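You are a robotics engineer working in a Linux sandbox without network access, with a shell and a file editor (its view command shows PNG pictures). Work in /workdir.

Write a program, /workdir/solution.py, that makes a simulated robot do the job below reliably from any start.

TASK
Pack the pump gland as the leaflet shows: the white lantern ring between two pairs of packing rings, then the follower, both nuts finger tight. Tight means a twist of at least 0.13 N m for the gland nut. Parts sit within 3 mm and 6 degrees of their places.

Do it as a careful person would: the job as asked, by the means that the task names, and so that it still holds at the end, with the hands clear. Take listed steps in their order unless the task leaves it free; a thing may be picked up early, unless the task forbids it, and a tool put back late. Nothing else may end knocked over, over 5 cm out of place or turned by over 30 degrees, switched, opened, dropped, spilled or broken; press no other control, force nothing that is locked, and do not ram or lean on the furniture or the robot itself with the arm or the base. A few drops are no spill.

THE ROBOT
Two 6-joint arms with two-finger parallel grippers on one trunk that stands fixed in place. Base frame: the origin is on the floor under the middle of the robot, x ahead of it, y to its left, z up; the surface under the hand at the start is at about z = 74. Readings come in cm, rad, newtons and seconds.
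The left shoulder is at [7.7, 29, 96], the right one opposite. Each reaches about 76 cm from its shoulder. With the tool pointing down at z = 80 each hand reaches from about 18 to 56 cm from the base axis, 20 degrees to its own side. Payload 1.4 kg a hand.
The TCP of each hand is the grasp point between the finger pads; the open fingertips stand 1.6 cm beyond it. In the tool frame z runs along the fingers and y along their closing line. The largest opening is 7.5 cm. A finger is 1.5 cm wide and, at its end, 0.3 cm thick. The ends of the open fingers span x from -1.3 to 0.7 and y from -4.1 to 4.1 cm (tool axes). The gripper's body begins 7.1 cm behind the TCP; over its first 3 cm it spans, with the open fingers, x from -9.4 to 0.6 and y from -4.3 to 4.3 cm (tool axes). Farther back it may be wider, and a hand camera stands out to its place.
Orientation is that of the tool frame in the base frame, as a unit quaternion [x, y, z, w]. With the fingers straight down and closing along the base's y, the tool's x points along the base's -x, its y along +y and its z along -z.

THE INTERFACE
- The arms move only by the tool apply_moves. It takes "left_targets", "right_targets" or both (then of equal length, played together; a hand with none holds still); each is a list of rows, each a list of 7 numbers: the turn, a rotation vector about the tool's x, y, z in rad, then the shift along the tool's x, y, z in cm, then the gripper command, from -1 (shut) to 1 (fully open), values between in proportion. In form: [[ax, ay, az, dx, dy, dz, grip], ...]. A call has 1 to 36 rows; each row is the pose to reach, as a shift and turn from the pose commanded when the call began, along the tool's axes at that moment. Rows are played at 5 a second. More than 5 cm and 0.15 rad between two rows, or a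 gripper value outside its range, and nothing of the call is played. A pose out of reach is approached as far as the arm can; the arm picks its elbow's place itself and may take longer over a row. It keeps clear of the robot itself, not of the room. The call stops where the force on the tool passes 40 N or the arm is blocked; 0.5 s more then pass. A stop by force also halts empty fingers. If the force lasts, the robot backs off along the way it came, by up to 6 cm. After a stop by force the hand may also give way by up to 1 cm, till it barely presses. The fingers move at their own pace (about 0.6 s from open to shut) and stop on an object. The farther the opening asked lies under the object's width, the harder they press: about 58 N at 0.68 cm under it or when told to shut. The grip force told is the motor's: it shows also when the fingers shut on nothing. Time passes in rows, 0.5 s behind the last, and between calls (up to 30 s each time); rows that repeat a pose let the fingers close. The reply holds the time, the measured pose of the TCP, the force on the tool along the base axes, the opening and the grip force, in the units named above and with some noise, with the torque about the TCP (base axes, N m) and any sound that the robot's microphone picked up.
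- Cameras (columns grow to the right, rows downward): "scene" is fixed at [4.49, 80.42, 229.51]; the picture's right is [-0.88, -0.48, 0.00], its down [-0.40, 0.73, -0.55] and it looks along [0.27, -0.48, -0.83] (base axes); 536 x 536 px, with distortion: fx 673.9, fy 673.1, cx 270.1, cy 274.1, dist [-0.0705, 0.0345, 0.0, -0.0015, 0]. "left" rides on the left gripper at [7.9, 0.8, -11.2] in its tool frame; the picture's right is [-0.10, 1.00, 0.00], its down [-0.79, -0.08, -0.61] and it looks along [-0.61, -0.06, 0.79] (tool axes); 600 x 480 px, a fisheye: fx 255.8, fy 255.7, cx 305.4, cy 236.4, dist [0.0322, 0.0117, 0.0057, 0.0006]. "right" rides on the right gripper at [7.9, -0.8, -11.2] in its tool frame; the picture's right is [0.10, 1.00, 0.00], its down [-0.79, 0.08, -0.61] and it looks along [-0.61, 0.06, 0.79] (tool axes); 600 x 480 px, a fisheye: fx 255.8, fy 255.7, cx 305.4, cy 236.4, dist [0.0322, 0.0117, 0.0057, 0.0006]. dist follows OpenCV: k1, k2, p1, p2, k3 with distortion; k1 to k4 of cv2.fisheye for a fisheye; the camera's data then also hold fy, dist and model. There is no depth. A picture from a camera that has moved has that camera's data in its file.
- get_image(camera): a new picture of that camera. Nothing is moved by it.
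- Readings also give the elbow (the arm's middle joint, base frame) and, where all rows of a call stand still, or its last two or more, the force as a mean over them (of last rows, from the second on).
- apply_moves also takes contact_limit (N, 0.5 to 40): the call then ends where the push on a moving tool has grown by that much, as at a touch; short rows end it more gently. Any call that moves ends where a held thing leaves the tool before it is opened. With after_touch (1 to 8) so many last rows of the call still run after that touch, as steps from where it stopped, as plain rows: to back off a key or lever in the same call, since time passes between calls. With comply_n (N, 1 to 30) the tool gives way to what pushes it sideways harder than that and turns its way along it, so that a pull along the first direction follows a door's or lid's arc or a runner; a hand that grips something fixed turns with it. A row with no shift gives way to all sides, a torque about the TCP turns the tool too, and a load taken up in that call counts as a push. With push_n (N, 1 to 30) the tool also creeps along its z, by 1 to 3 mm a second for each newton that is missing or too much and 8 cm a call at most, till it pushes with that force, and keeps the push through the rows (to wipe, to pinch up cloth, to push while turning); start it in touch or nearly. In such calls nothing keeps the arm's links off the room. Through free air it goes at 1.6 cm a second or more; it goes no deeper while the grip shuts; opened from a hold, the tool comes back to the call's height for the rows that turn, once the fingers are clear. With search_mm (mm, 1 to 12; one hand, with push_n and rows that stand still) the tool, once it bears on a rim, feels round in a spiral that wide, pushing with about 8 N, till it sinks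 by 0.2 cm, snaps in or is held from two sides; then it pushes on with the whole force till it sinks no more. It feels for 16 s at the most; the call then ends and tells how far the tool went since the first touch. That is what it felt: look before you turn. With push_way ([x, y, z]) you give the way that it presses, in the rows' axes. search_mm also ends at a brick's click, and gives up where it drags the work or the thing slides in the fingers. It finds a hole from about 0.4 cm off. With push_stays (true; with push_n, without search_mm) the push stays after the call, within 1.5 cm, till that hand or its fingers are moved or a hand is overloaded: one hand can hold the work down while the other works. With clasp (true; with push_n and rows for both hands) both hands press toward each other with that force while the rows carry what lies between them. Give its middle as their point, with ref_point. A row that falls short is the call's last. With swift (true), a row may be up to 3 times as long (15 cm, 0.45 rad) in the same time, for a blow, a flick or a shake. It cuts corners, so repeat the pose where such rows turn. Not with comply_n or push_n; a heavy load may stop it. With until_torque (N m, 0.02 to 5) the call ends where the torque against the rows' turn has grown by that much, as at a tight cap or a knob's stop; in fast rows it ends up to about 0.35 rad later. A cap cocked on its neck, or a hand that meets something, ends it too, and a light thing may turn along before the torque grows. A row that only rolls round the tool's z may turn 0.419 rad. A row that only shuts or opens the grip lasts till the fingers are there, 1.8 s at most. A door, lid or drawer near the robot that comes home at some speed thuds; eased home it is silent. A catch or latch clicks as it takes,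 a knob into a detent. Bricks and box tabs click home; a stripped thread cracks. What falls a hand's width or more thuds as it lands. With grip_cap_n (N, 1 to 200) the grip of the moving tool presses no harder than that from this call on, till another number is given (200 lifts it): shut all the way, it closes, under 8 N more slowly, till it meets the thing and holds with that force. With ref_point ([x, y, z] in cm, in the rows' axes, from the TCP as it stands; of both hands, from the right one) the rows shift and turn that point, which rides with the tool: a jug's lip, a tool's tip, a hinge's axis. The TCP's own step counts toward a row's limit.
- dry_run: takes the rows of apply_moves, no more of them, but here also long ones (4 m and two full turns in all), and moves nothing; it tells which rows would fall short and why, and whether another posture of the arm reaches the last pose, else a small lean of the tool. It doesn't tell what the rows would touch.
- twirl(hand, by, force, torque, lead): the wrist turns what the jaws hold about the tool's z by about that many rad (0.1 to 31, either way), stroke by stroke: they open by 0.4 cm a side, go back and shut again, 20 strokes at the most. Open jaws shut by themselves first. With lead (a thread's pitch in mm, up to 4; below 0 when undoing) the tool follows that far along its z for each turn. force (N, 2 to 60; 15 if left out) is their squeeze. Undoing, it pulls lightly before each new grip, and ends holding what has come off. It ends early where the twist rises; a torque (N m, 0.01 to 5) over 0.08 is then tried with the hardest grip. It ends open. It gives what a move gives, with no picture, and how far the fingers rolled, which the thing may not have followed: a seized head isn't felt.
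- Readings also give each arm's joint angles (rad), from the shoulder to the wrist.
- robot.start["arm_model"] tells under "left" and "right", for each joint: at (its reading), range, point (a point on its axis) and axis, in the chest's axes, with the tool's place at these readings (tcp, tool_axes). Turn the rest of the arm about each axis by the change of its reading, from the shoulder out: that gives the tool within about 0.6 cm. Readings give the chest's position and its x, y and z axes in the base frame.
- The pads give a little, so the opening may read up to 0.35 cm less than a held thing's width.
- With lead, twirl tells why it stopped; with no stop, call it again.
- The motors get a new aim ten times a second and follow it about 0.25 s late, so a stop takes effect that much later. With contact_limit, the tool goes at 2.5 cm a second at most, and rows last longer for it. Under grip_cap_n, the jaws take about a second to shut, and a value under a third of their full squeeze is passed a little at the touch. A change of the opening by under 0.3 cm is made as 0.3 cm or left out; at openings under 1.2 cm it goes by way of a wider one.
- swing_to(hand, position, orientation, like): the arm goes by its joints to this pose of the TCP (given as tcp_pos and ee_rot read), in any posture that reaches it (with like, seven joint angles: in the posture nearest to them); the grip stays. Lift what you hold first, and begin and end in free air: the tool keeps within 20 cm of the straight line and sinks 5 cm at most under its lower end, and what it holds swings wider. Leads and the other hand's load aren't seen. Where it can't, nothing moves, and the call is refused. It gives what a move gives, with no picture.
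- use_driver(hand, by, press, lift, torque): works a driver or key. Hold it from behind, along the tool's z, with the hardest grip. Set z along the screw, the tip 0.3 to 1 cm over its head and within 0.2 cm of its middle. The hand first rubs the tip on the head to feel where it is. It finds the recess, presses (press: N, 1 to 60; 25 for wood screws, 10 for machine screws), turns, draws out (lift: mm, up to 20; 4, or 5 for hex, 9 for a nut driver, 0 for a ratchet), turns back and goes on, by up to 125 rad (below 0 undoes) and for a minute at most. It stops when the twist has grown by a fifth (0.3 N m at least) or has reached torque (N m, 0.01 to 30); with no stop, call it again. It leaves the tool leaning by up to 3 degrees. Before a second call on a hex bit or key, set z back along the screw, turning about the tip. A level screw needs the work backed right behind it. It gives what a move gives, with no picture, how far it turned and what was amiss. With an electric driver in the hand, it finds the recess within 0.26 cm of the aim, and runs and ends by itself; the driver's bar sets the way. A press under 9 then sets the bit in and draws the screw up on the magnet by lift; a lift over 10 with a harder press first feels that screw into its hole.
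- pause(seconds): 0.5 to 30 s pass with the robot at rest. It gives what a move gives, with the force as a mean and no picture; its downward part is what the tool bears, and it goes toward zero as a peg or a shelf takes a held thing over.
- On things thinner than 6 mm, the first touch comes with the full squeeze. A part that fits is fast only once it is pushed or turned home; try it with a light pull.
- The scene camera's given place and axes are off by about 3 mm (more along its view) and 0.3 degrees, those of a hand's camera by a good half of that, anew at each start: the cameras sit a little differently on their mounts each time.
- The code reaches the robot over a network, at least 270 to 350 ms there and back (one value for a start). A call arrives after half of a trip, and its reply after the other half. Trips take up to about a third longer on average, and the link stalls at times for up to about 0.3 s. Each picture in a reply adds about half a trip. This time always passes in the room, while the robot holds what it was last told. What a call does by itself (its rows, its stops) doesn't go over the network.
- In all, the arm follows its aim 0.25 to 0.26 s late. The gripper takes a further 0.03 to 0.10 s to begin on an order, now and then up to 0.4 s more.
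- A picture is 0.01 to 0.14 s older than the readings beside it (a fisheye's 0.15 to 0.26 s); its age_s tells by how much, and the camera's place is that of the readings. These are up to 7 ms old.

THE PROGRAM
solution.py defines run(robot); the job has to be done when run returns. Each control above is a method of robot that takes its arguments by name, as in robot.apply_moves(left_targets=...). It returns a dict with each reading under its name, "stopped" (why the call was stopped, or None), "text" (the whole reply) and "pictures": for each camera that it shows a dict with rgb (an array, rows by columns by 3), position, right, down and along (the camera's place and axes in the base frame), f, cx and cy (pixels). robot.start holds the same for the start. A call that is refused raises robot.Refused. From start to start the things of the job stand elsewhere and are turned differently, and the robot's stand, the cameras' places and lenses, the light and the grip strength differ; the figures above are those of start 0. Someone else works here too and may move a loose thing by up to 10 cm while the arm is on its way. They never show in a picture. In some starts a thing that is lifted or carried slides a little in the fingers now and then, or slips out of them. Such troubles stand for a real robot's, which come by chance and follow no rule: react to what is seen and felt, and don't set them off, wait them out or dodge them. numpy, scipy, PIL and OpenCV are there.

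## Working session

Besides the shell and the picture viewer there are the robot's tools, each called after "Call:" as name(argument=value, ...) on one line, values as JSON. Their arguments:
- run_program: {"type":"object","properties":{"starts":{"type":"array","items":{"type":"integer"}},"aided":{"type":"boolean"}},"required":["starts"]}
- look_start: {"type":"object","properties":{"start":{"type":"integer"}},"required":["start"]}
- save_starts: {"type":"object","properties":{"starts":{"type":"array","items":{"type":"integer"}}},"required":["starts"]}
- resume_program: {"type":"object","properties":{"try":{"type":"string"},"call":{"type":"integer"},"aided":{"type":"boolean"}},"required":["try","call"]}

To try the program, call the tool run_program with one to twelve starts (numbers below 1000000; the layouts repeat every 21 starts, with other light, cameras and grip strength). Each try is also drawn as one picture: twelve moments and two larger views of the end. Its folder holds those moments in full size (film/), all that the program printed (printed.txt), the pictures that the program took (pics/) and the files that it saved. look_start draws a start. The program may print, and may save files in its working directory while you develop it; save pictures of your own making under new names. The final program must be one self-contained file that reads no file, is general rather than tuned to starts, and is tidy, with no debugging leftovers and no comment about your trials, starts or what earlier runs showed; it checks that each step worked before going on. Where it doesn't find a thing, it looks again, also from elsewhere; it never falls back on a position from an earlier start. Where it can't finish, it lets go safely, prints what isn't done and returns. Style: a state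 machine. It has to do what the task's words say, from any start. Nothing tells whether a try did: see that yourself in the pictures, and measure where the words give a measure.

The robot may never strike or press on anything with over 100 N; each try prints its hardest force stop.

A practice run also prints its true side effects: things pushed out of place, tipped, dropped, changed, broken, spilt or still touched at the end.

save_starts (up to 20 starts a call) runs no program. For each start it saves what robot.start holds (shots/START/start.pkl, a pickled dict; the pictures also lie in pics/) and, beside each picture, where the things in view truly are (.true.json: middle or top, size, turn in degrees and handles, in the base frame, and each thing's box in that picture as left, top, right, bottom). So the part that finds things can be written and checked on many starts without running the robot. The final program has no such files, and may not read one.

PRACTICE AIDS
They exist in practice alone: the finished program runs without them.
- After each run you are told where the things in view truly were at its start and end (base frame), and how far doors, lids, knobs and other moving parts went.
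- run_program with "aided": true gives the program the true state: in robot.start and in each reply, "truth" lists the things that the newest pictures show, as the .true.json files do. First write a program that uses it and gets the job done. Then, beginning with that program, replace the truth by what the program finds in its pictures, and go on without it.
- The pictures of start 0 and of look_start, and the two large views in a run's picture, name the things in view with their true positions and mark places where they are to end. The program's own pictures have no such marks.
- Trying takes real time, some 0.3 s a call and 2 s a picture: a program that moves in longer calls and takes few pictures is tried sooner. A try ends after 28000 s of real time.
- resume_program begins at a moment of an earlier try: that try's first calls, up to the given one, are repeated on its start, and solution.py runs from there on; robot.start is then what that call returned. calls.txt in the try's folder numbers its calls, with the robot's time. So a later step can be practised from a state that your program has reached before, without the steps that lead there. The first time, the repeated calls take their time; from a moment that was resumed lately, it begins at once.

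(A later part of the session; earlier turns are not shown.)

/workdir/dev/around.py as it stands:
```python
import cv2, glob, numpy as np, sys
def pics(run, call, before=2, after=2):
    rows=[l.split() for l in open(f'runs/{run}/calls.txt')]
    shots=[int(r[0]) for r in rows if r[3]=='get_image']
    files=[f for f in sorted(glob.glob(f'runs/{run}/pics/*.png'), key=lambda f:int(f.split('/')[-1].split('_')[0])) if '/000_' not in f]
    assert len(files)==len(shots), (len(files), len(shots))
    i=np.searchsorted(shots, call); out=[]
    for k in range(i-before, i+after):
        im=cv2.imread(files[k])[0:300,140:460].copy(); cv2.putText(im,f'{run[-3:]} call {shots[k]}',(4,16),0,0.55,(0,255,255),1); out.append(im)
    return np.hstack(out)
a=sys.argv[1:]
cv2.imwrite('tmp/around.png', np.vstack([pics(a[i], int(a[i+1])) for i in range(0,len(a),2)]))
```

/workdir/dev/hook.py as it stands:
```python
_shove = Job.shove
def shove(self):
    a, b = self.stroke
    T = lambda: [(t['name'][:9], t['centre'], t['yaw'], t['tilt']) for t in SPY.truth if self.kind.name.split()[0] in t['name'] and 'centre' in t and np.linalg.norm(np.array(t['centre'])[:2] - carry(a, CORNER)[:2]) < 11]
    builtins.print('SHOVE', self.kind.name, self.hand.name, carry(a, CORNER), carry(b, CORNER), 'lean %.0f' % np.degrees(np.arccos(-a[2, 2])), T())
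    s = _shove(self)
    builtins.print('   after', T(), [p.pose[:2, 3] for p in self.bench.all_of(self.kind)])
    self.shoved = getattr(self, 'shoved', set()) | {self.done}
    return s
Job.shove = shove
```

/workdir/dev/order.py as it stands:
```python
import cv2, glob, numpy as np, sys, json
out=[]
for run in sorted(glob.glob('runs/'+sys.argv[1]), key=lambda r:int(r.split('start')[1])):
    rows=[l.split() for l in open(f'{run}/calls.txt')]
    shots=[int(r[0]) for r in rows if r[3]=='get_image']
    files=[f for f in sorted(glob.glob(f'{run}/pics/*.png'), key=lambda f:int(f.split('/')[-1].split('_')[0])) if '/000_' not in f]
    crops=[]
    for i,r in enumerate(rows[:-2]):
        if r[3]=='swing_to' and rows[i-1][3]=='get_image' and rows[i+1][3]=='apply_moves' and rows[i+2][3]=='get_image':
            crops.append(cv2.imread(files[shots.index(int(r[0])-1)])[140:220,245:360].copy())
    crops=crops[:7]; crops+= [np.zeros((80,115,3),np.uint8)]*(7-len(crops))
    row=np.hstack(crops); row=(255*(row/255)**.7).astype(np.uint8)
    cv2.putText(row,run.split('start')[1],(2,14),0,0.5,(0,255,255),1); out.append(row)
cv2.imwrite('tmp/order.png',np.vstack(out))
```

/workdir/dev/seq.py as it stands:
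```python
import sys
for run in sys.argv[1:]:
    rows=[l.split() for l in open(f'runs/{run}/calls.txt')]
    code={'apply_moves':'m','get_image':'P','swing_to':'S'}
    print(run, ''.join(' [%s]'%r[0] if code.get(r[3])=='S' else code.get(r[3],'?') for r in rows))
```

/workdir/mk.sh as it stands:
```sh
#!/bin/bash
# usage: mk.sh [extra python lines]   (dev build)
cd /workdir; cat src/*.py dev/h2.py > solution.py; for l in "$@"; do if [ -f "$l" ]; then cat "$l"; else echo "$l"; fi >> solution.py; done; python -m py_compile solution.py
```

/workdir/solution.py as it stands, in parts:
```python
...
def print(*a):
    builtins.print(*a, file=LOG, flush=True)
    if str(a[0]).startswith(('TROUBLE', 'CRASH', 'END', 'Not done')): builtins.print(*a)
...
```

View /workdir/tmp/around.png

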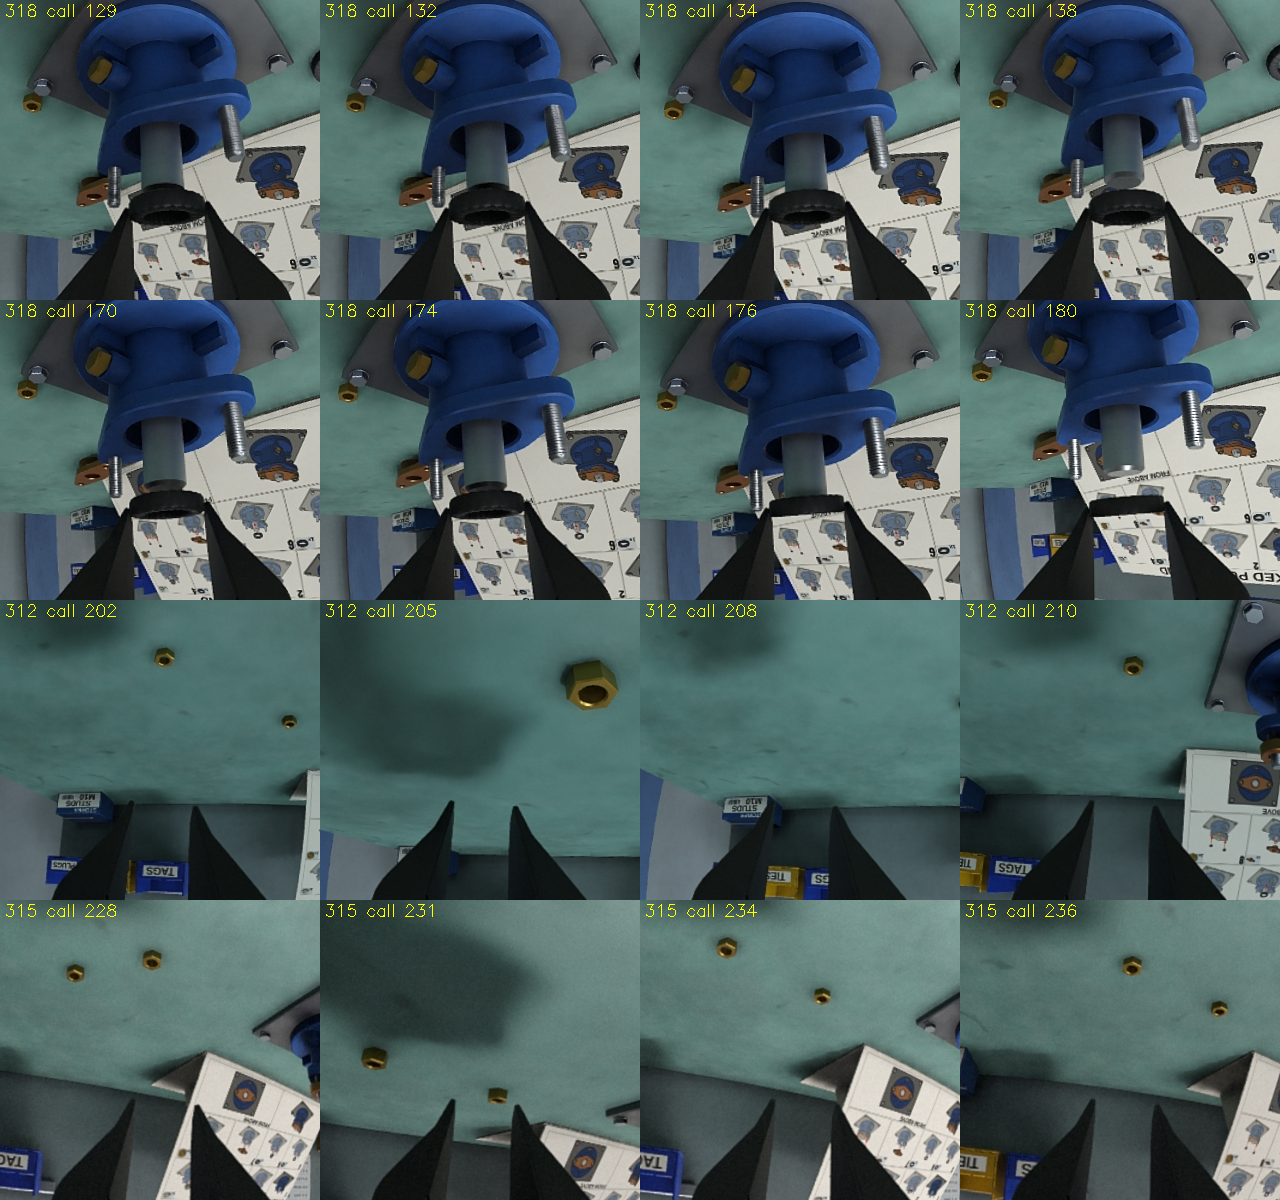

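```bash
cd /workdir && grep -E '^(==|   @)' runs/038_start48/dev.txt | awk '/call 9[0-9] /,/call 10[0-9] /' | cut -c1-190 | head; cat dev/flip2.py; cat dev/flip.py | head -40; grep -E 'lay_flat' -l runs/03[2-4]*/dev.txt
```

```text
== choose done 2 call 92 t 182
== approach done 2 call 92 t 182
   @94 pump 0.69/301 jump [0.02 0.17 0.19] off [-12  -3 -13  28 -17 -15] corner [-0.97 31.33 15.65]
== descend done 2 call 94 t 187 left lantern ring cost 9.2 at [57.94 16.8  74.26] head -44 lean 49 open 6.2 seat -40
   @97 pump 0.48/281 2:0.46/0.48 NOANCHOR jump [0. 0. 0.] off [-12  -3 -13  28 -17 -15] corner [ 3.59 27.14  3.78]
   @99 pump 0.37/214 2:0.37/0.30 NOANCHOR jump [0. 0. 0.] off [-12  -3 -13  28 -17 -15] corner [ 3.55 27.04  0.9 ]
   @101 pump 0.42/208 2:0.42/0.41 NOANCHOR jump [0. 0. 0.] off [-12  -3 -13  28 -17 -15] corner [ 3.49 27.18  0.64]
== grasp done 2 call 101 t 198
# dev: every second upsetting is done sideways, to get side-standing followers too
_see_held_part = Job.see_part
def lenient(self, view, guess, *a, **k):
    try: return _see_held_part(self, view, guess, *a, **k)
    except Trouble:
        if self.kind is GLAND_FOLLOWER and SPY.state == 'grasp': return guess
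        raise
Job.see_part = lenient
_lay = Job.lay_flat
def lay_flat(self):
    r = _lay(self); print('END lay', [(t['centre'], t['yaw'], t['tilt']) for t in SPY.truth if 'follower' in t['name'] and 'centre' in t]); return r
Job.lay_flat = lay_flat
def can_tip_over(kind, grip, lean):
    return _can(kind, grip, lean) if kind is UPSET_FOLLOWER else kind is GLAND_FOLLOWER and lean == LEANS[-1]
def seat_cost(self, hand, kind, seat, grip, lean):
    if kind is GLAND_FOLLOWER: return (0 if lean == LEANS[-1] else RELAY_COST), None
    return _seat(self, hand, kind, seat, grip, lean)
Bench.seat_cost = seat_cost
STOP_AT = lambda j, s: CYCLES[0] >= 8 and s == 'choose'
# dev: upset the follower at random spots, let the program turn it back
CYCLES = [0]; RNG = np.random.default_rng()
_can = can_tip_over
def can_tip_over(kind, grip, lean): return _can(UPSET_FOLLOWER if kind is GLAND_FOLLOWER else kind, grip, lean)
_seat = Bench.seat_cost
def seat_cost(self, hand, kind, seat, grip, lean): return _seat(self, hand, UPSET_FOLLOWER if kind is GLAND_FOLLOWER else kind, seat, grip, lean)
Bench.seat_cost = seat_cost
_spots = Bench.free_spots
def free_spots(self):
    if SPY.job.kind is GLAND_FOLLOWER and SPY.state == 'tip_over':
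        c = np.array([RNG.uniform(36, 62), RNG.uniform(-44, -22), TABLE]); return sorted(_spots(self), key=lambda s: np.linalg.norm(s - c))
    return _spots(self)
Bench.free_spots = free_spots
_tip = Job.tip_over
def tip_over(self):
    k = self.kind; r = _tip(self); CYCLES[0] += 1
    pass
    print('END tip', 'back' if k is UPSET_FOLLOWER else 'dev ', [(t['centre'], t['yaw'], t['tilt']) for t in SPY.truth if 'follower' in t['name'] and 'centre' in t], [p.kind is UPSET_FOLLOWER for p in self.bench.all_of(GLAND_FOLLOWER)])
    return r
Job.tip_over = tip_over
_begin = Job.begin
def begin(self):
    self.done = 5; return _begin(self)
Job.begin = begin
STOP_AT = lambda j, s: CYCLES[0] >= 6
MOST_TROUBLES = 8
runs/033_start40/dev.txt
runs/034_start3/dev.txt
```

```bash
cd /workdir && for r in 033_start40 034_start3; do grep -E '^==|^END' runs/$r/dev.txt | grep -B2 -A2 lay_flat | cut -c1-140; echo; done; head -3 runs/033_start40/calls.txt
```

```text
END lookouts 8
== search done 5 call 227 t 494
== lay_flat done 5 call 231 t 501
== choose done 5 call 237 t 517
== approach done 5 call 237 t 517

== choose done 5 call 115 t 265
== search done 5 call 115 t 265
== lay_flat done 5 call 119 t 275
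END lay [([40.8, -16.6, 76.4], -37.0, 75)]
== choose done 5 call 125 t 293
--
== choose done 5 call 129 t 305
== search done 5 call 129 t 305
== lay_flat done 5 call 133 t 314
END lay [([37.6, -19.9, 75.3], -25.0, 0)]
== choose done 5 call 139 t 331

1 2.2 s apply_moves
2 6.0 s apply_moves
3 6.3 s get_image
```

```bash
cd /workdir && ./mk.sh dev/hook.py "RESUME='/workdir/runs/034_start3/s_115_search.pkl'" 'STOP_AT=lambda job,s: job.done==6'
```

```text
(no output)
```

Call:
resume_program(try="034_start3", call=115, aided=true)

```text
start 3: the program ran to its end; ended at 390 s after 57 calls; force stops 0; side effects: none; picture: runs/039_start3/film.png
truly, at the start (base frame, cm): packing ring middle [46.0, 3.8, 74.5], turned -67.0 degrees; packing ring middle [43.2, 19.6, 74.5], turned -119.0 degrees; lantern ring middle [56.3, 10.5, 74.7], turned -79.0 degrees; packing ring middle [63.5, 1.7, 74.5], turned -88.0 degrees; packing ring middle [55.8, 20.0, 74.5], turned -61.0 degrees; gland follower middle [64.2, -34.6, 75.3], turned -83.0 degrees; gland nut middle [48.5, -20.6, 74.5], turned -125.0 degrees; gland nut middle [41.2, -35.9, 74.5], turned -62.0 degrees
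truly, at the end (base frame, cm): packing ring middle [46.0, 3.8, 74.5], turned -67.0 degrees; packing ring middle [43.2, 19.6, 74.5], turned -119.0 degrees; packing ring middle [63.5, 1.7, 74.5], turned -88.0 degrees; packing ring middle [55.8, 20.0, 74.5], turned -61.0 degrees; gland follower middle [54.0, -10.0, 82.1], turned 90.0 degrees; gland nut middle [48.5, -20.6, 74.5], turned -125.0 degrees; gland nut middle [41.2, -35.9, 74.5], turned -62.0 degrees; leaflet middle [79.5, -19.1, 87.3], turned -91.0 degrees
SHOVE follower left [ 34.07 -23.24  77.4 ] [ 39.67 -17.52  77.4 ] lean 49 [('gland fol', [36.6, -21.0, 76.4], -40.0, 76)]
   after [('gland fol', [39.7, -18.3, 76.4], -44.0, 75)] []
SHOVE follower right [ 42.76 -15.08  77.4 ] [ 37.02 -20.66  77.4 ] lean 20 [('gland fol', [39.7, -18.3, 76.4], -44.0, 75)]
   after [('gland fol', [37.6, -20.1, 75.3], -44.0, 0)] [array([ 37.67, -19.75])]
END done 6 t 389.7 pump (array([53.98, -9.63]), np.float64(-0.0))
```

```bash
cd /workdir && ./mk.sh dev/hook.py "RESUME='/workdir/runs/033_start40/s_227_search.pkl'" 'STOP_AT=lambda job,s: job.done==6'
```

```text
(no output)
```

Call:
resume_program(try="033_start40", call=227, aided=true)

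```text
start 40: the program ran to its end; ended at 627 s after 65 calls; force stops 0; side effects: none; picture: runs/040_start40/film.png
truly, at the start (base frame, cm): packing ring middle [51.1, -0.7, 74.5], turned -86.0 degrees; packing ring middle [39.2, 0.9, 74.5], turned -124.0 degrees; lantern ring middle [45.6, -7.5, 74.7], turned -103.0 degrees; packing ring middle [62.6, 1.3, 74.5], turned -102.0 degrees; packing ring middle [44.4, 9.9, 74.5], turned -113.0 degrees; gland follower middle [58.9, -41.3, 75.3], turned -81.0 degrees; gland nut middle [55.9, -30.5, 74.5], turned -117.0 degrees; gland nut middle [41.6, -37.2, 74.5], turned -86.0 degrees
truly, at the end (base frame, cm): packing ring middle [51.1, -0.7, 74.5], turned -86.0 degrees; packing ring middle [39.2, 0.9, 74.5], turned -124.0 degrees; lantern ring middle [45.6, -7.5, 74.7], turned -103.0 degrees; packing ring middle [62.6, 1.3, 74.5], turned -102.0 degrees; packing ring middle [44.4, 9.9, 74.5], turned -113.0 degrees; gland follower middle [54.0, -20.0, 82.1], turned 90.0 degrees; gland nut middle [55.9, -30.5, 74.5], turned -117.0 degrees; gland nut middle [41.6, -37.2, 74.5], turned -86.0 degrees; leaflet middle [80.2, -17.0, 87.3], turned -84.0 degrees
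SHOVE follower right [ 42.72 -19.76  77.4 ] [ 34.72 -19.82  77.4 ] lean 20 [('gland fol', [38.9, -20.0, 76.4], -87.0, 75)]
   after [('gland fol', [35.3, -20.3, 75.3], -81.0, 180)] [array([ 35.68, -20.38])]
END done 6 t 627.2 pump (array([ 54.34, -19.76]), np.float64(1.1))
```

```bash
cd /workdir && cat src/*.py > solution.py && python -m py_compile solution.py && awk 'length>120 {print FILENAME": "FNR}' solution.py; python - <<'EOF'
import ast,re
s=open('/workdir/solution.py').read()
names=set()
for n in ast.walk(ast.parse(s)):
    if isinstance(n,(ast.FunctionDef,ast.ClassDef)): names.add(n.name)
    if isinstance(n,ast.Name) and isinstance(n.ctx,ast.Store): names.add(n.id)
    if isinstance(n,ast.Attribute) and isinstance(n.ctx,ast.Store): names.add(n.attr)
    if isinstance(n,ast.arg): names.add(n.arg)
    if isinstance(n,ast.alias): names.add(n.asname or n.name)
print([n for n in sorted(names) if len(re.findall(r'\b'+n+r'\b',s))<2], re.findall(r'open\(|truth|pickle|start\d|debug|SWEEP_OPENING|lay_flat',s))
EOF
cp solution.py tmp/final_v4.py
```

```text
['run'] []
```

Call:
run_program(starts=[324,325,326,327,328,329,330,331,332,333,335,356])

```text
start 324: the program ran to its end; ended at 1092 s after 536 calls; force stops 0; side effects: none; picture: runs/041_start324/film.png
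truly, at the start (base frame, cm): packing ring middle [45.9, 11.8, 74.5], turned -99.0 degrees; packing ring middle [46.0, 21.5, 74.5], turned -75.0 degrees; lantern ring middle [48.6, 3.1, 74.7], turned -71.0 degrees; packing ring middle [68.4, 10.6, 74.5], turned -106.0 degrees; packing ring middle [59.9, 13.8, 74.5], turned -66.0 degrees; gland follower middle [55.8, -21.9, 75.3], turned -108.0 degrees; gland nut middle [43.1, -19.4, 74.5], turned -96.0 degrees; gland nut middle [54.8, -32.7, 74.5], turned -78.0 degrees
truly, at the end (base frame, cm): packing ring middle [54.0, -9.9, 81.3], turned -116.0 degrees; gland follower middle [54.0, -10.0, 83.1], turned -91.0 degrees; gland nut middle [54.0, -5.2, 84.9], turned 40.0 degrees; gland nut middle [54.0, -14.8, 84.8], turned -90.0 degrees
Done; the nuts stand fast at 0.50 and 0.59 N m

start 325: the program ran to its end; ended at 1095 s after 510 calls; force stops 0; side effects: none; picture: runs/041_start325/film.png
truly, at the start (base frame, cm): packing ring middle [45.5, 2.7, 74.5], turned -65.0 degrees; packing ring middle [53.5, 10.2, 74.5], turned -107.0 degrees; lantern ring middle [58.9, 2.6, 74.7], turned -104.0 degrees; packing ring middle [54.7, 17.0, 74.5], turned -84.0 degrees; packing ring middle [44.9, 17.6, 74.5], turned -110.0 degrees; gland follower middle [59.4, -30.5, 75.3], turned -61.0 degrees; gland nut middle [41.6, -20.4, 74.5], turned -71.0 degrees; gland nut middle [37.0, -35.5, 74.5], turned -116.0 degrees
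truly, at the end (base frame, cm): packing ring middle [54.0, -9.9, 81.3], turned -118.0 degrees; gland follower middle [54.0, -10.0, 83.1], turned 89.0 degrees; gland nut middle [54.0, -14.8, 84.8], turned -114.0 degrees; gland nut middle [54.0, -5.2, 84.9], turned -21.0 degrees
the packing ring isn't where it should be
Done; the nuts stand fast at 0.49 and 0.74 N m

start 326: the program ran to its end; ended at 1229 s after 618 calls; force stops 0; side effects: none; picture: runs/041_start326/film.png
truly, at the start (base frame, cm): packing ring middle [37.2, -2.7, 74.5], turned -109.0 degrees; packing ring middle [34.9, 9.2, 74.5], turned -64.0 degrees; lantern ring middle [56.2, 15.5, 74.7], turned -79.0 degrees; packing ring middle [63.2, 0.5, 74.5], turned -117.0 degrees; packing ring middle [46.1, 14.4, 74.5], turned -103.0 degrees; gland follower middle [58.7, -26.2, 75.3], turned -103.0 degrees; gland nut middle [43.3, -27.4, 74.5], turned -124.0 degrees; gland nut middle [44.0, -34.0, 74.5], turned -66.0 degrees
truly, at the end (base frame, cm): gland follower middle [54.0, -10.0, 83.1], turned 89.0 degrees; gland nut middle [54.0, -5.2, 84.9], turned -5.0 degrees; gland nut middle [54.0, -14.8, 84.8], turned -108.0 degrees
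the lantern ring didn't go over the shaft
the packing ring isn't where it should be
the right arm was stopped: stopped in row 7 (right hand): the held thing left the tool; the commanded pose is now the measured one
Done; the nuts stand fast at 0.48 and 0.61 N m

start 327: the program ran to its end; ended at 1108 s after 549 calls; force stops 0; side effects: none; picture: runs/041_start327/film.png
truly, at the start (base frame, cm): packing ring middle [43.1, 12.0, 74.5], turned -118.0 degrees; packing ring middle [52.9, 16.7, 74.5], turned -80.0 degrees; lantern ring middle [56.0, 7.8, 74.7], turned -57.0 degrees; packing ring middle [63.1, 7.4, 74.5], turned -80.0 degrees; packing ring middle [55.0, 24.4, 74.5], turned -96.0 degrees; gland follower middle [64.1, -35.4, 75.3], turned -89.0 degrees; gland nut middle [51.1, -26.6, 74.5], turned -96.0 degrees; gland nut middle [49.1, -39.7, 74.5], turned -72.0 degrees
truly, at the end (base frame, cm): packing ring middle [54.0, -9.9, 81.3], turned -108.0 degrees; gland follower middle [54.1, -10.0, 83.1], turned -91.0 degrees; gland nut middle [54.0, -14.8, 84.9], turned -133.0 degrees; gland nut middle [54.0, -5.2, 84.9], turned 58.0 degrees
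the left arm was stopped: stopped in row 6 (left hand): the held thing left the tool; the commanded pose is now the measured one
Done; the nuts stand fast at 0.50 and 0.66 N m

start 328: the program ran to its end; ended at 1110 s after 525 calls; force stops 0; side effects: none; picture: runs/041_start328/film.png
truly, at the start (base frame, cm): packing ring middle [34.8, 5.4, 74.5], turned -96.0 degrees; packing ring middle [40.1, 20.4, 74.5], turned -90.0 degrees; lantern ring middle [54.7, 9.9, 74.7], turned -108.0 degrees; packing ring middle [65.6, -3.6, 74.5], turned -68.0 degrees; packing ring middle [56.2, 26.2, 74.5], turned -117.0 degrees; gland follower middle [59.7, -36.2, 75.3], turned -47.0 degrees; gland nut middle [48.1, -22.8, 74.5], turned -108.0 degrees; gland nut middle [43.9, -38.5, 74.5], turned -75.0 degrees
truly, at the end (base frame, cm): packing ring middle [54.0, -9.9, 81.3], turned -79.0 degrees; gland follower middle [54.0, -10.0, 83.1], turned 89.0 degrees; gland nut middle [54.0, -5.2, 84.9], turned 47.0 degrees; gland nut middle [54.0, -14.8, 84.8], turned -100.0 degrees
Done; the nuts stand fast at 0.48 and 0.64 N m

start 329: the program ran to its end; ended at 1073 s after 513 calls; force stops 0; side effects: none; picture: runs/041_start329/film.png
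truly, at the start (base frame, cm): packing ring middle [41.2, 8.5, 74.5], turned -71.0 degrees; packing ring middle [47.3, 21.0, 74.5], turned -103.0 degrees; lantern ring middle [54.3, 2.8, 74.7], turned -115.0 degrees; packing ring middle [64.5, 11.7, 74.5], turned -110.0 degrees; packing ring middle [54.9, 27.3, 74.5], turned -58.0 degrees; gland follower middle [57.4, -34.1, 75.3], turned -92.0 degrees; gland nut middle [48.9, -22.9, 74.5], turned -98.0 degrees; gland nut middle [51.0, -30.2, 74.5], turned -75.0 degrees
truly, at the end (base frame, cm): packing ring middle [54.0, -9.9, 81.3], turned -136.0 degrees; gland follower middle [54.0, -10.0, 83.1], turned -91.0 degrees; gland nut middle [54.0, -5.2, 84.9], turned 27.0 degrees; gland nut middle [54.0, -14.8, 84.9], turned -90.0 degrees
Done; the nuts stand fast at 0.47 and 0.56 N m

start 330: the program ran to its end; ended at 1111 s after 547 calls; force stops 0; side effects: none; picture: runs/041_start330/film.png
truly, at the start (base frame, cm): packing ring middle [48.1, 4.4, 74.5], turned -90.0 degrees; packing ring middle [41.6, 9.6, 74.5], turned -72.0 degrees; lantern ring middle [55.4, 11.1, 74.7], turned -98.0 degrees; packing ring middle [68.5, 4.2, 74.5], turned -78.0 degrees; packing ring middle [55.8, 18.9, 74.5], turned -104.0 degrees; gland follower middle [63.3, -23.0, 75.3], turned -81.0 degrees; gland nut middle [42.1, -25.1, 74.5], turned -87.0 degrees; gland nut middle [55.9, -32.9, 74.5], turned -97.0 degrees
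truly, at the end (base frame, cm): packing ring middle [54.0, -9.9, 81.3], turned -89.0 degrees; gland follower middle [54.0, -10.0, 83.1], turned -91.0 degrees; gland nut middle [54.0, -5.2, 84.9], turned 75.0 degrees; gland nut middle [54.0, -14.8, 84.9], turned -144.0 degrees
Done; the nuts stand fast at 0.54 and 0.58 N m

start 331: the program ran to its end; ended at 1140 s after 535 calls; force stops 0; side effects: none; picture: runs/041_start331/film.png
truly, at the start (base frame, cm): packing ring middle [33.8, 3.6, 74.5], turned -107.0 degrees; packing ring middle [42.9, 22.6, 74.5], turned -81.0 degrees; lantern ring middle [49.9, 3.3, 74.7], turned -71.0 degrees; packing ring middle [53.0, 12.6, 74.5], turned -85.0 degrees; packing ring middle [63.6, 12.9, 74.5], turned -106.0 degrees; gland follower middle [61.6, -36.8, 75.3], turned -43.0 degrees; gland nut middle [39.9, -18.3, 74.5], turned -123.0 degrees; gland nut middle [55.2, -26.8, 74.5], turned -94.0 degrees
truly, at the end (base frame, cm): packing ring middle [54.0, -10.0, 81.3], turned -131.0 degrees; gland follower middle [54.0, -10.0, 83.1], turned 89.0 degrees; gland nut middle [54.0, -5.2, 84.9], turned -41.0 degrees; gland nut middle [54.0, -14.8, 84.9], turned -145.0 degrees
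Done; the nuts stand fast at 0.48 and 0.57 N m

start 332: the program ran to its end; ended at 1063 s after 491 calls; force stops 0; side effects: none; picture: runs/041_start332/film.png
truly, at the start (base frame, cm): packing ring middle [39.5, 2.9, 74.5], turned -119.0 degrees; packing ring middle [38.5, 15.7, 74.5], turned -110.0 degrees; lantern ring middle [55.8, 7.1, 74.7], turned -80.0 degrees; packing ring middle [61.2, 15.3, 74.5], turned -84.0 degrees; packing ring middle [45.2, 21.1, 74.5], turned -90.0 degrees; gland follower middle [57.7, -38.8, 75.3], turned -71.0 degrees; gland nut middle [37.6, -25.0, 74.5], turned -63.0 degrees; gland nut middle [35.3, -37.7, 74.5], turned -61.0 degrees
truly, at the end (base frame, cm): packing ring middle [54.0, -10.0, 81.3], turned -113.0 degrees; gland follower middle [54.0, -10.0, 83.1], turned 89.0 degrees; gland nut middle [54.0, -5.2, 84.9], turned 131.0 degrees; gland nut middle [54.0, -14.8, 84.9], turned -140.0 degrees
Done; the nuts stand fast at 0.49 and 0.72 N m

start 333: the program ran to its end; ended at 1170 s after 562 calls; force stops 0; side effects: none; picture: runs/041_start333/film.png
truly, at the start (base frame, cm): packing ring middle [42.8, -1.5, 74.5], turned -124.0 degrees; packing ring middle [42.6, 18.4, 74.5], turned -124.0 degrees; lantern ring middle [54.5, 10.6, 74.7], turned -105.0 degrees; packing ring middle [62.1, 14.5, 74.5], turned -82.0 degrees; packing ring middle [55.7, 27.0, 74.5], turned -62.0 degrees; gland follower middle [62.6, -28.9, 75.3], turned -81.0 degrees; gland nut middle [55.6, -26.3, 74.5], turned -75.0 degrees; gland nut middle [44.0, -40.5, 74.5], turned -86.0 degrees
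truly, at the end (base frame, cm): packing ring middle [54.0, -9.9, 81.3], turned -107.0 degrees; gland follower middle [54.0, -10.0, 83.1], turned -91.0 degrees; gland nut middle [54.0, -14.8, 84.9], turned -152.0 degrees; gland nut middle [54.0, -5.2, 84.9], turned 21.0 degrees
the nut isn't where it should be
Done; the nuts stand fast at 0.79 and 0.78 N m

start 335: the program ran to its end; ended at 1192 s after 559 calls; force stops 0; side effects: none; picture: runs/041_start335/film.png
truly, at the start (base frame, cm): packing ring middle [35.2, 6.0, 74.5], turned -78.0 degrees; packing ring middle [34.6, 17.0, 74.5], turned -60.0 degrees; lantern ring middle [55.1, 8.4, 74.7], turned -106.0 degrees; packing ring middle [53.4, 1.5, 74.5], turned -87.0 degrees; packing ring middle [55.2, 25.8, 74.5], turned -88.0 degrees; gland follower middle [64.4, -22.3, 75.3], turned -59.0 degrees; gland nut middle [47.4, -29.4, 74.5], turned -101.0 degrees; gland nut middle [41.6, -31.1, 74.5], turned -101.0 degrees
truly, at the end (base frame, cm): packing ring middle [54.0, -9.9, 81.3], turned -65.0 degrees; gland follower middle [54.0, -10.0, 83.1], turned 90.0 degrees; gland nut middle [54.0, -14.8, 84.8], turned 87.0 degrees; gland nut middle [54.0, -5.2, 85.0], turned -87.0 degrees
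Done; the nuts stand fast at 0.46 and 0.53 N m

start 356: the program ran to its end; ended at 1338 s after 644 calls; force stops 0; side effects: none; picture: runs/041_start356/film.png
truly, at the start (base frame, cm): packing ring middle [35.2, 6.0, 74.5], turned -78.0 degrees; packing ring middle [34.6, 17.1, 74.5], turned -60.0 degrees; lantern ring middle [55.1, 8.5, 74.7], turned -106.0 degrees; packing ring middle [53.4, 1.6, 74.5], turned -87.0 degrees; packing ring middle [55.2, 25.8, 74.5], turned -88.0 degrees; gland follower middle [64.5, -22.3, 75.3], turned -59.0 degrees; gland nut middle [47.4, -29.4, 74.5], turned -101.0 degrees; gland nut middle [41.6, -31.0, 74.5], turned -101.0 degrees
truly, at the end (base frame, cm): packing ring middle [54.0, -9.9, 81.3], turned -66.0 degrees; gland follower middle [54.0, -10.0, 83.1], turned 91.0 degrees; gland nut middle [54.0, -14.8, 84.8], turned 147.0 degrees; gland nut middle [54.0, -5.2, 84.9], turned 38.0 degrees
Done; the nuts stand fast at 0.67 and 0.75 N m
```

```bash
cd /workdir && cmp solution.py tmp/final_v4.py && echo "solution.py is the tested file" && python dev/order.py '041_*' && python dev/seq.py 041_start326 041_start327 041_start356 041_start335 | cut -c1-620; for d in runs/041_*; do echo "$d: $(tr '\n' '|' < $d/printed.txt | cut -c1-260)"; done
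```

```text
solution.py is the tested file
041_start326 mmPm [5]mPm [9]mPmmPmPmmmPmPmmPmmmPmPmP [34]mPmmPmmPmPmmmPmPmmPmPmmmPmPmP [64]mPmm [69]mPmmPmPmmPmPmmPmPmmmPmmmPmmmPmP [101]mmPmmmPmmmPmPmP [117]mPmmPmmP [126]mPmPmmPmPmmPmPmmPmPmmmPmmPmPmP [157]mPmm [162]mPmPmmPmPmmmPmPmmPmmPmPmP [188]mPmmPmmPmPmPm [202]PmPmmPmPmmPmPmmmPm [221]mmmmPmPmmPmPmPmPmmPmPmmmPmmmPmmPmPmPmPmPm [263]mmmPmmPmPmmmPmPmmPmPmmmPmmmPmmmPmmmPmmmPmPmmPmmPmmmmmmPmmmPmmmPmmmPmmmPmmmPmmmPmmPmPmmPmPmmPmPmmPmPmmP [366]mmmPmmPmPmPmPmmPmmmPmPmPmmPmmPmmmmmmPmmmPmmmPmmmPmmmPmmmPmmPmPmmPmPmmPmPmmPmPmmP [447]mmPmmmmmmmmmmmmmmmmmmmmmmPmmmmmmmmmmmmmmmmmmmmPmmmmmmmmmmmmmmmmmmmmmPmmmmmmmmmmmmmmmmmm
041_start327 mmPm [5]mPmPmmPmPmmmPmPmmPmPmmPmPmP [33]mPmmPmmPmPmmmPmPmmPmPmmmPmmmPmmPmPmP [70]mPmmPmmPmPmPm [84]mPmPmmPmPmmPmmmPmPmPmmPmmmPmPmP [116]mPmmPmmPmPmmmPmPmmPmPmmmPmmmPmmmPmmmPmPmP [158]mPmmPmmPmPmmPmPmmPmmmPmmPmmmPmmmPmmmPmmmPmPmP [204]mPmm [209]mPmmPmPmmmPmmmPmmmPmPmmPmmmPmmPmPmPmPmPm [250]mmmPmmPmPmPmPmmPmPmmmPmPmmPmmPmmmPmmmPmmmPmmmPmmmPmmmPmmPmPmmPmPmmPmPmmPmPmmPmPmmPmPmmP [338]mmmPmmPmPmPmPmmPmmmPmPmmPmmPmmmPmmmPmmmPmmmPmmmPmmmPmmmPmmPmPmmPmPmmPmPmmPmPmmmmmP [421]mmPmmmmmmmmmmmmmmmmmmmPmmmmmmmmmmmmmmmmmmmPmmmmmmmmmmmmmmmm [481]mmmPmmPmmmmmmmmmmmmmmmmmmmmmmPmmmmmmmmm [521]mmmPmmPmmmmm [534]mmmPmmPm
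041_start356 mmPm [5]mPm [9]mPmmPmPmmmPmPmmPmmPmmPmPmP [36]mPmmPmmPmPmmmPmPmmPmPmmmPmPmP [66]mPmm [71]mPmmPmPmmPmPmmPmPmmmPmPmPmP [99]mPmmPmmPmPmmPmPmmPmmmPmmPmPmP [129]mPmmPmmPmPmmmPmPmmPmPmmmPmPmP [159]mPmm [164]mPmPmPm [172]mPm [176]mPm [180]mPm [184]mPmPmmmPm [194]mPm [198]mPmmPmPmmmPmPmmPm [216]mmmPmmPmPmPmPmmPmmmPmmmPmPmPmPmPm [250]mmmPmmPmPmmmPmPmmPmmPmmmPmPmmPmmPmmmPmmmPmmmmmmPmmmPmmmPmmmPmmmPmmPmPmmPmPmmPmPmmPmPmmPmPmmP [343]mmmPmmPmPmmmPmPmmPmmmPmmmPmPmmPmmPmmmPmmmPmmmPmmmPmmmPmmPmPmmPmPmmPmPmmPmPmmPmPmmP [426]mmPmmmmmmmmmmmmmmmmmmmmmPmmmmmmmmmmmmmmmmmmmmmmPmmmmmmmmmmmmmmmmmmmmmmPmmmmmmmmmmmmmmmmmmm [51
041_start335 mmPm [5]mPm [9]mPmmPmPmmmPmPmmPmmmPmmPmPmP [37]mPmmPmmPmPmmPmPmmPmmmPmmmPmPmP [68]mPmm [73]mPmmPmPmmmPmPmmPmPmmmPmmPmPmP [103]mPmmPmmPmPmmmPmPmmPmPmmmPmmmPmPmP [137]mPmmPmmPmPmmmPmPmmPmmmPmmPmPmP [168]mPmm [173]mPmPmPm [181]mPm [185]mPmPm [191]mPm [195]mPmPmmmPm [205]mPm [209]mPmmPmPmPmmPm [223]mmmPmmPmPmPmPmmPmmmPmmmPmPmPmPmPm [257]mmmPmmPmPmmmPmPmmPmPmmmPmPmPmmPmmPmPmmmPmmmPmmmPmmmPmmmPmmmPmmmPmmPmPmmPmPmmPmPmmPmPmmP [345]mmmPmmPmPmmmPmPmmPmmmPmmmPmPmmPmmPmmmmPmmmPmmmPmmmPmmmPmmmPmmPmPmmPmPmmPmPmmPmPmmPmPmmP [433]mmPmmmmmmmmmmmmmmmmmmmmmmPmmmmmmmmmmmmmmmmmmmmmmPmmmmmmmmmmmmmmmmmmmmmmPmmmmmmmmmmmmmm
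runs/041_start324: Done; the nuts stand fast at 0.50 and 0.59 N m|
runs/041_start325: the packing ring isn't where it should be|Done; the nuts stand fast at 0.49 and 0.74 N m|
runs/041_start326: the lantern ring didn't go over the shaft|the packing ring isn't where it should be|the right arm was stopped: stopped in row 7 (right hand): the held thing left the tool; the commanded pose is now the measured one|Done; the nuts stand fast at 0.48 and 0.61 N 
runs/041_start327: the left arm was stopped: stopped in row 6 (left hand): the held thing left the tool; the commanded pose is now the measured one|Done; the nuts stand fast at 0.50 and 0.66 N m|
runs/041_start328: Done; the nuts stand fast at 0.48 and 0.64 N m|
runs/041_start329: Done; the nuts stand fast at 0.47 and 0.56 N m|
runs/041_start330: Done; the nuts stand fast at 0.54 and 0.58 N m|
runs/041_start331: Done; the nuts stand fast at 0.48 and 0.57 N m|
runs/041_start332: Done; the nuts stand fast at 0.49 and 0.72 N m|
runs/041_start333: the nut isn't where it should be|Done; the nuts stand fast at 0.79 and 0.78 N m|
runs/041_start335: Done; the nuts stand fast at 0.46 and 0.53 N m|
runs/041_start356: Done; the nuts stand fast at 0.67 and 0.75 N m|
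```

View /workdir/tmp/order.png

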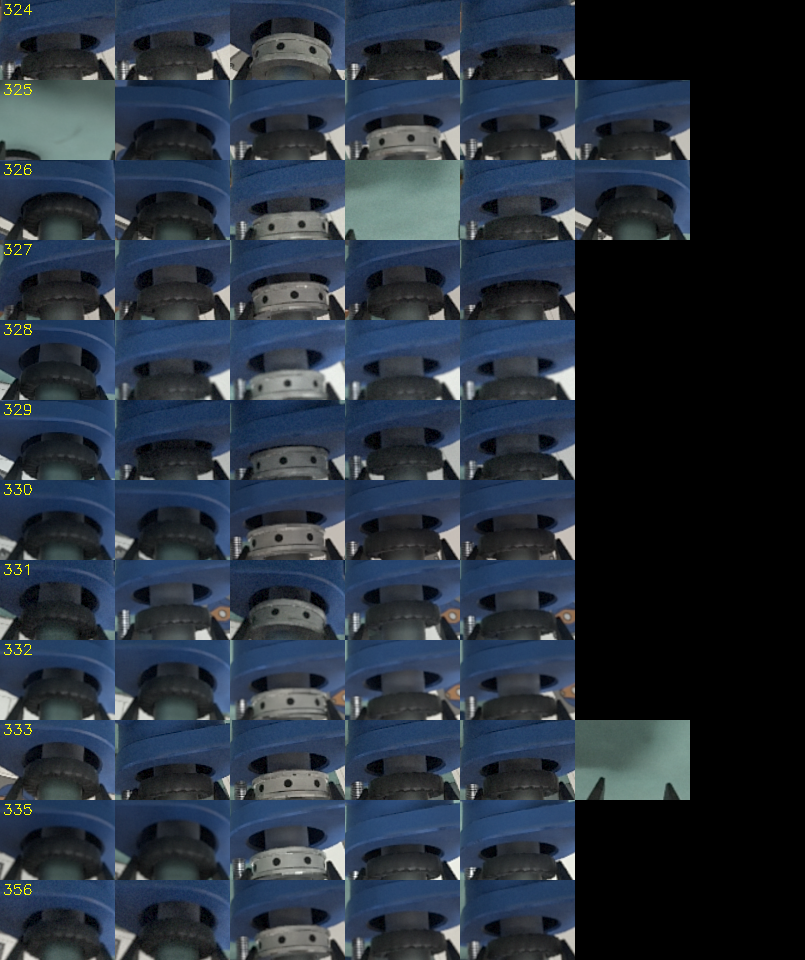

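```bash
cd /workdir && python dev/around.py 041_start326 202 041_start327 84 041_start335 202 041_start356 191
```

```text
(no output)
```

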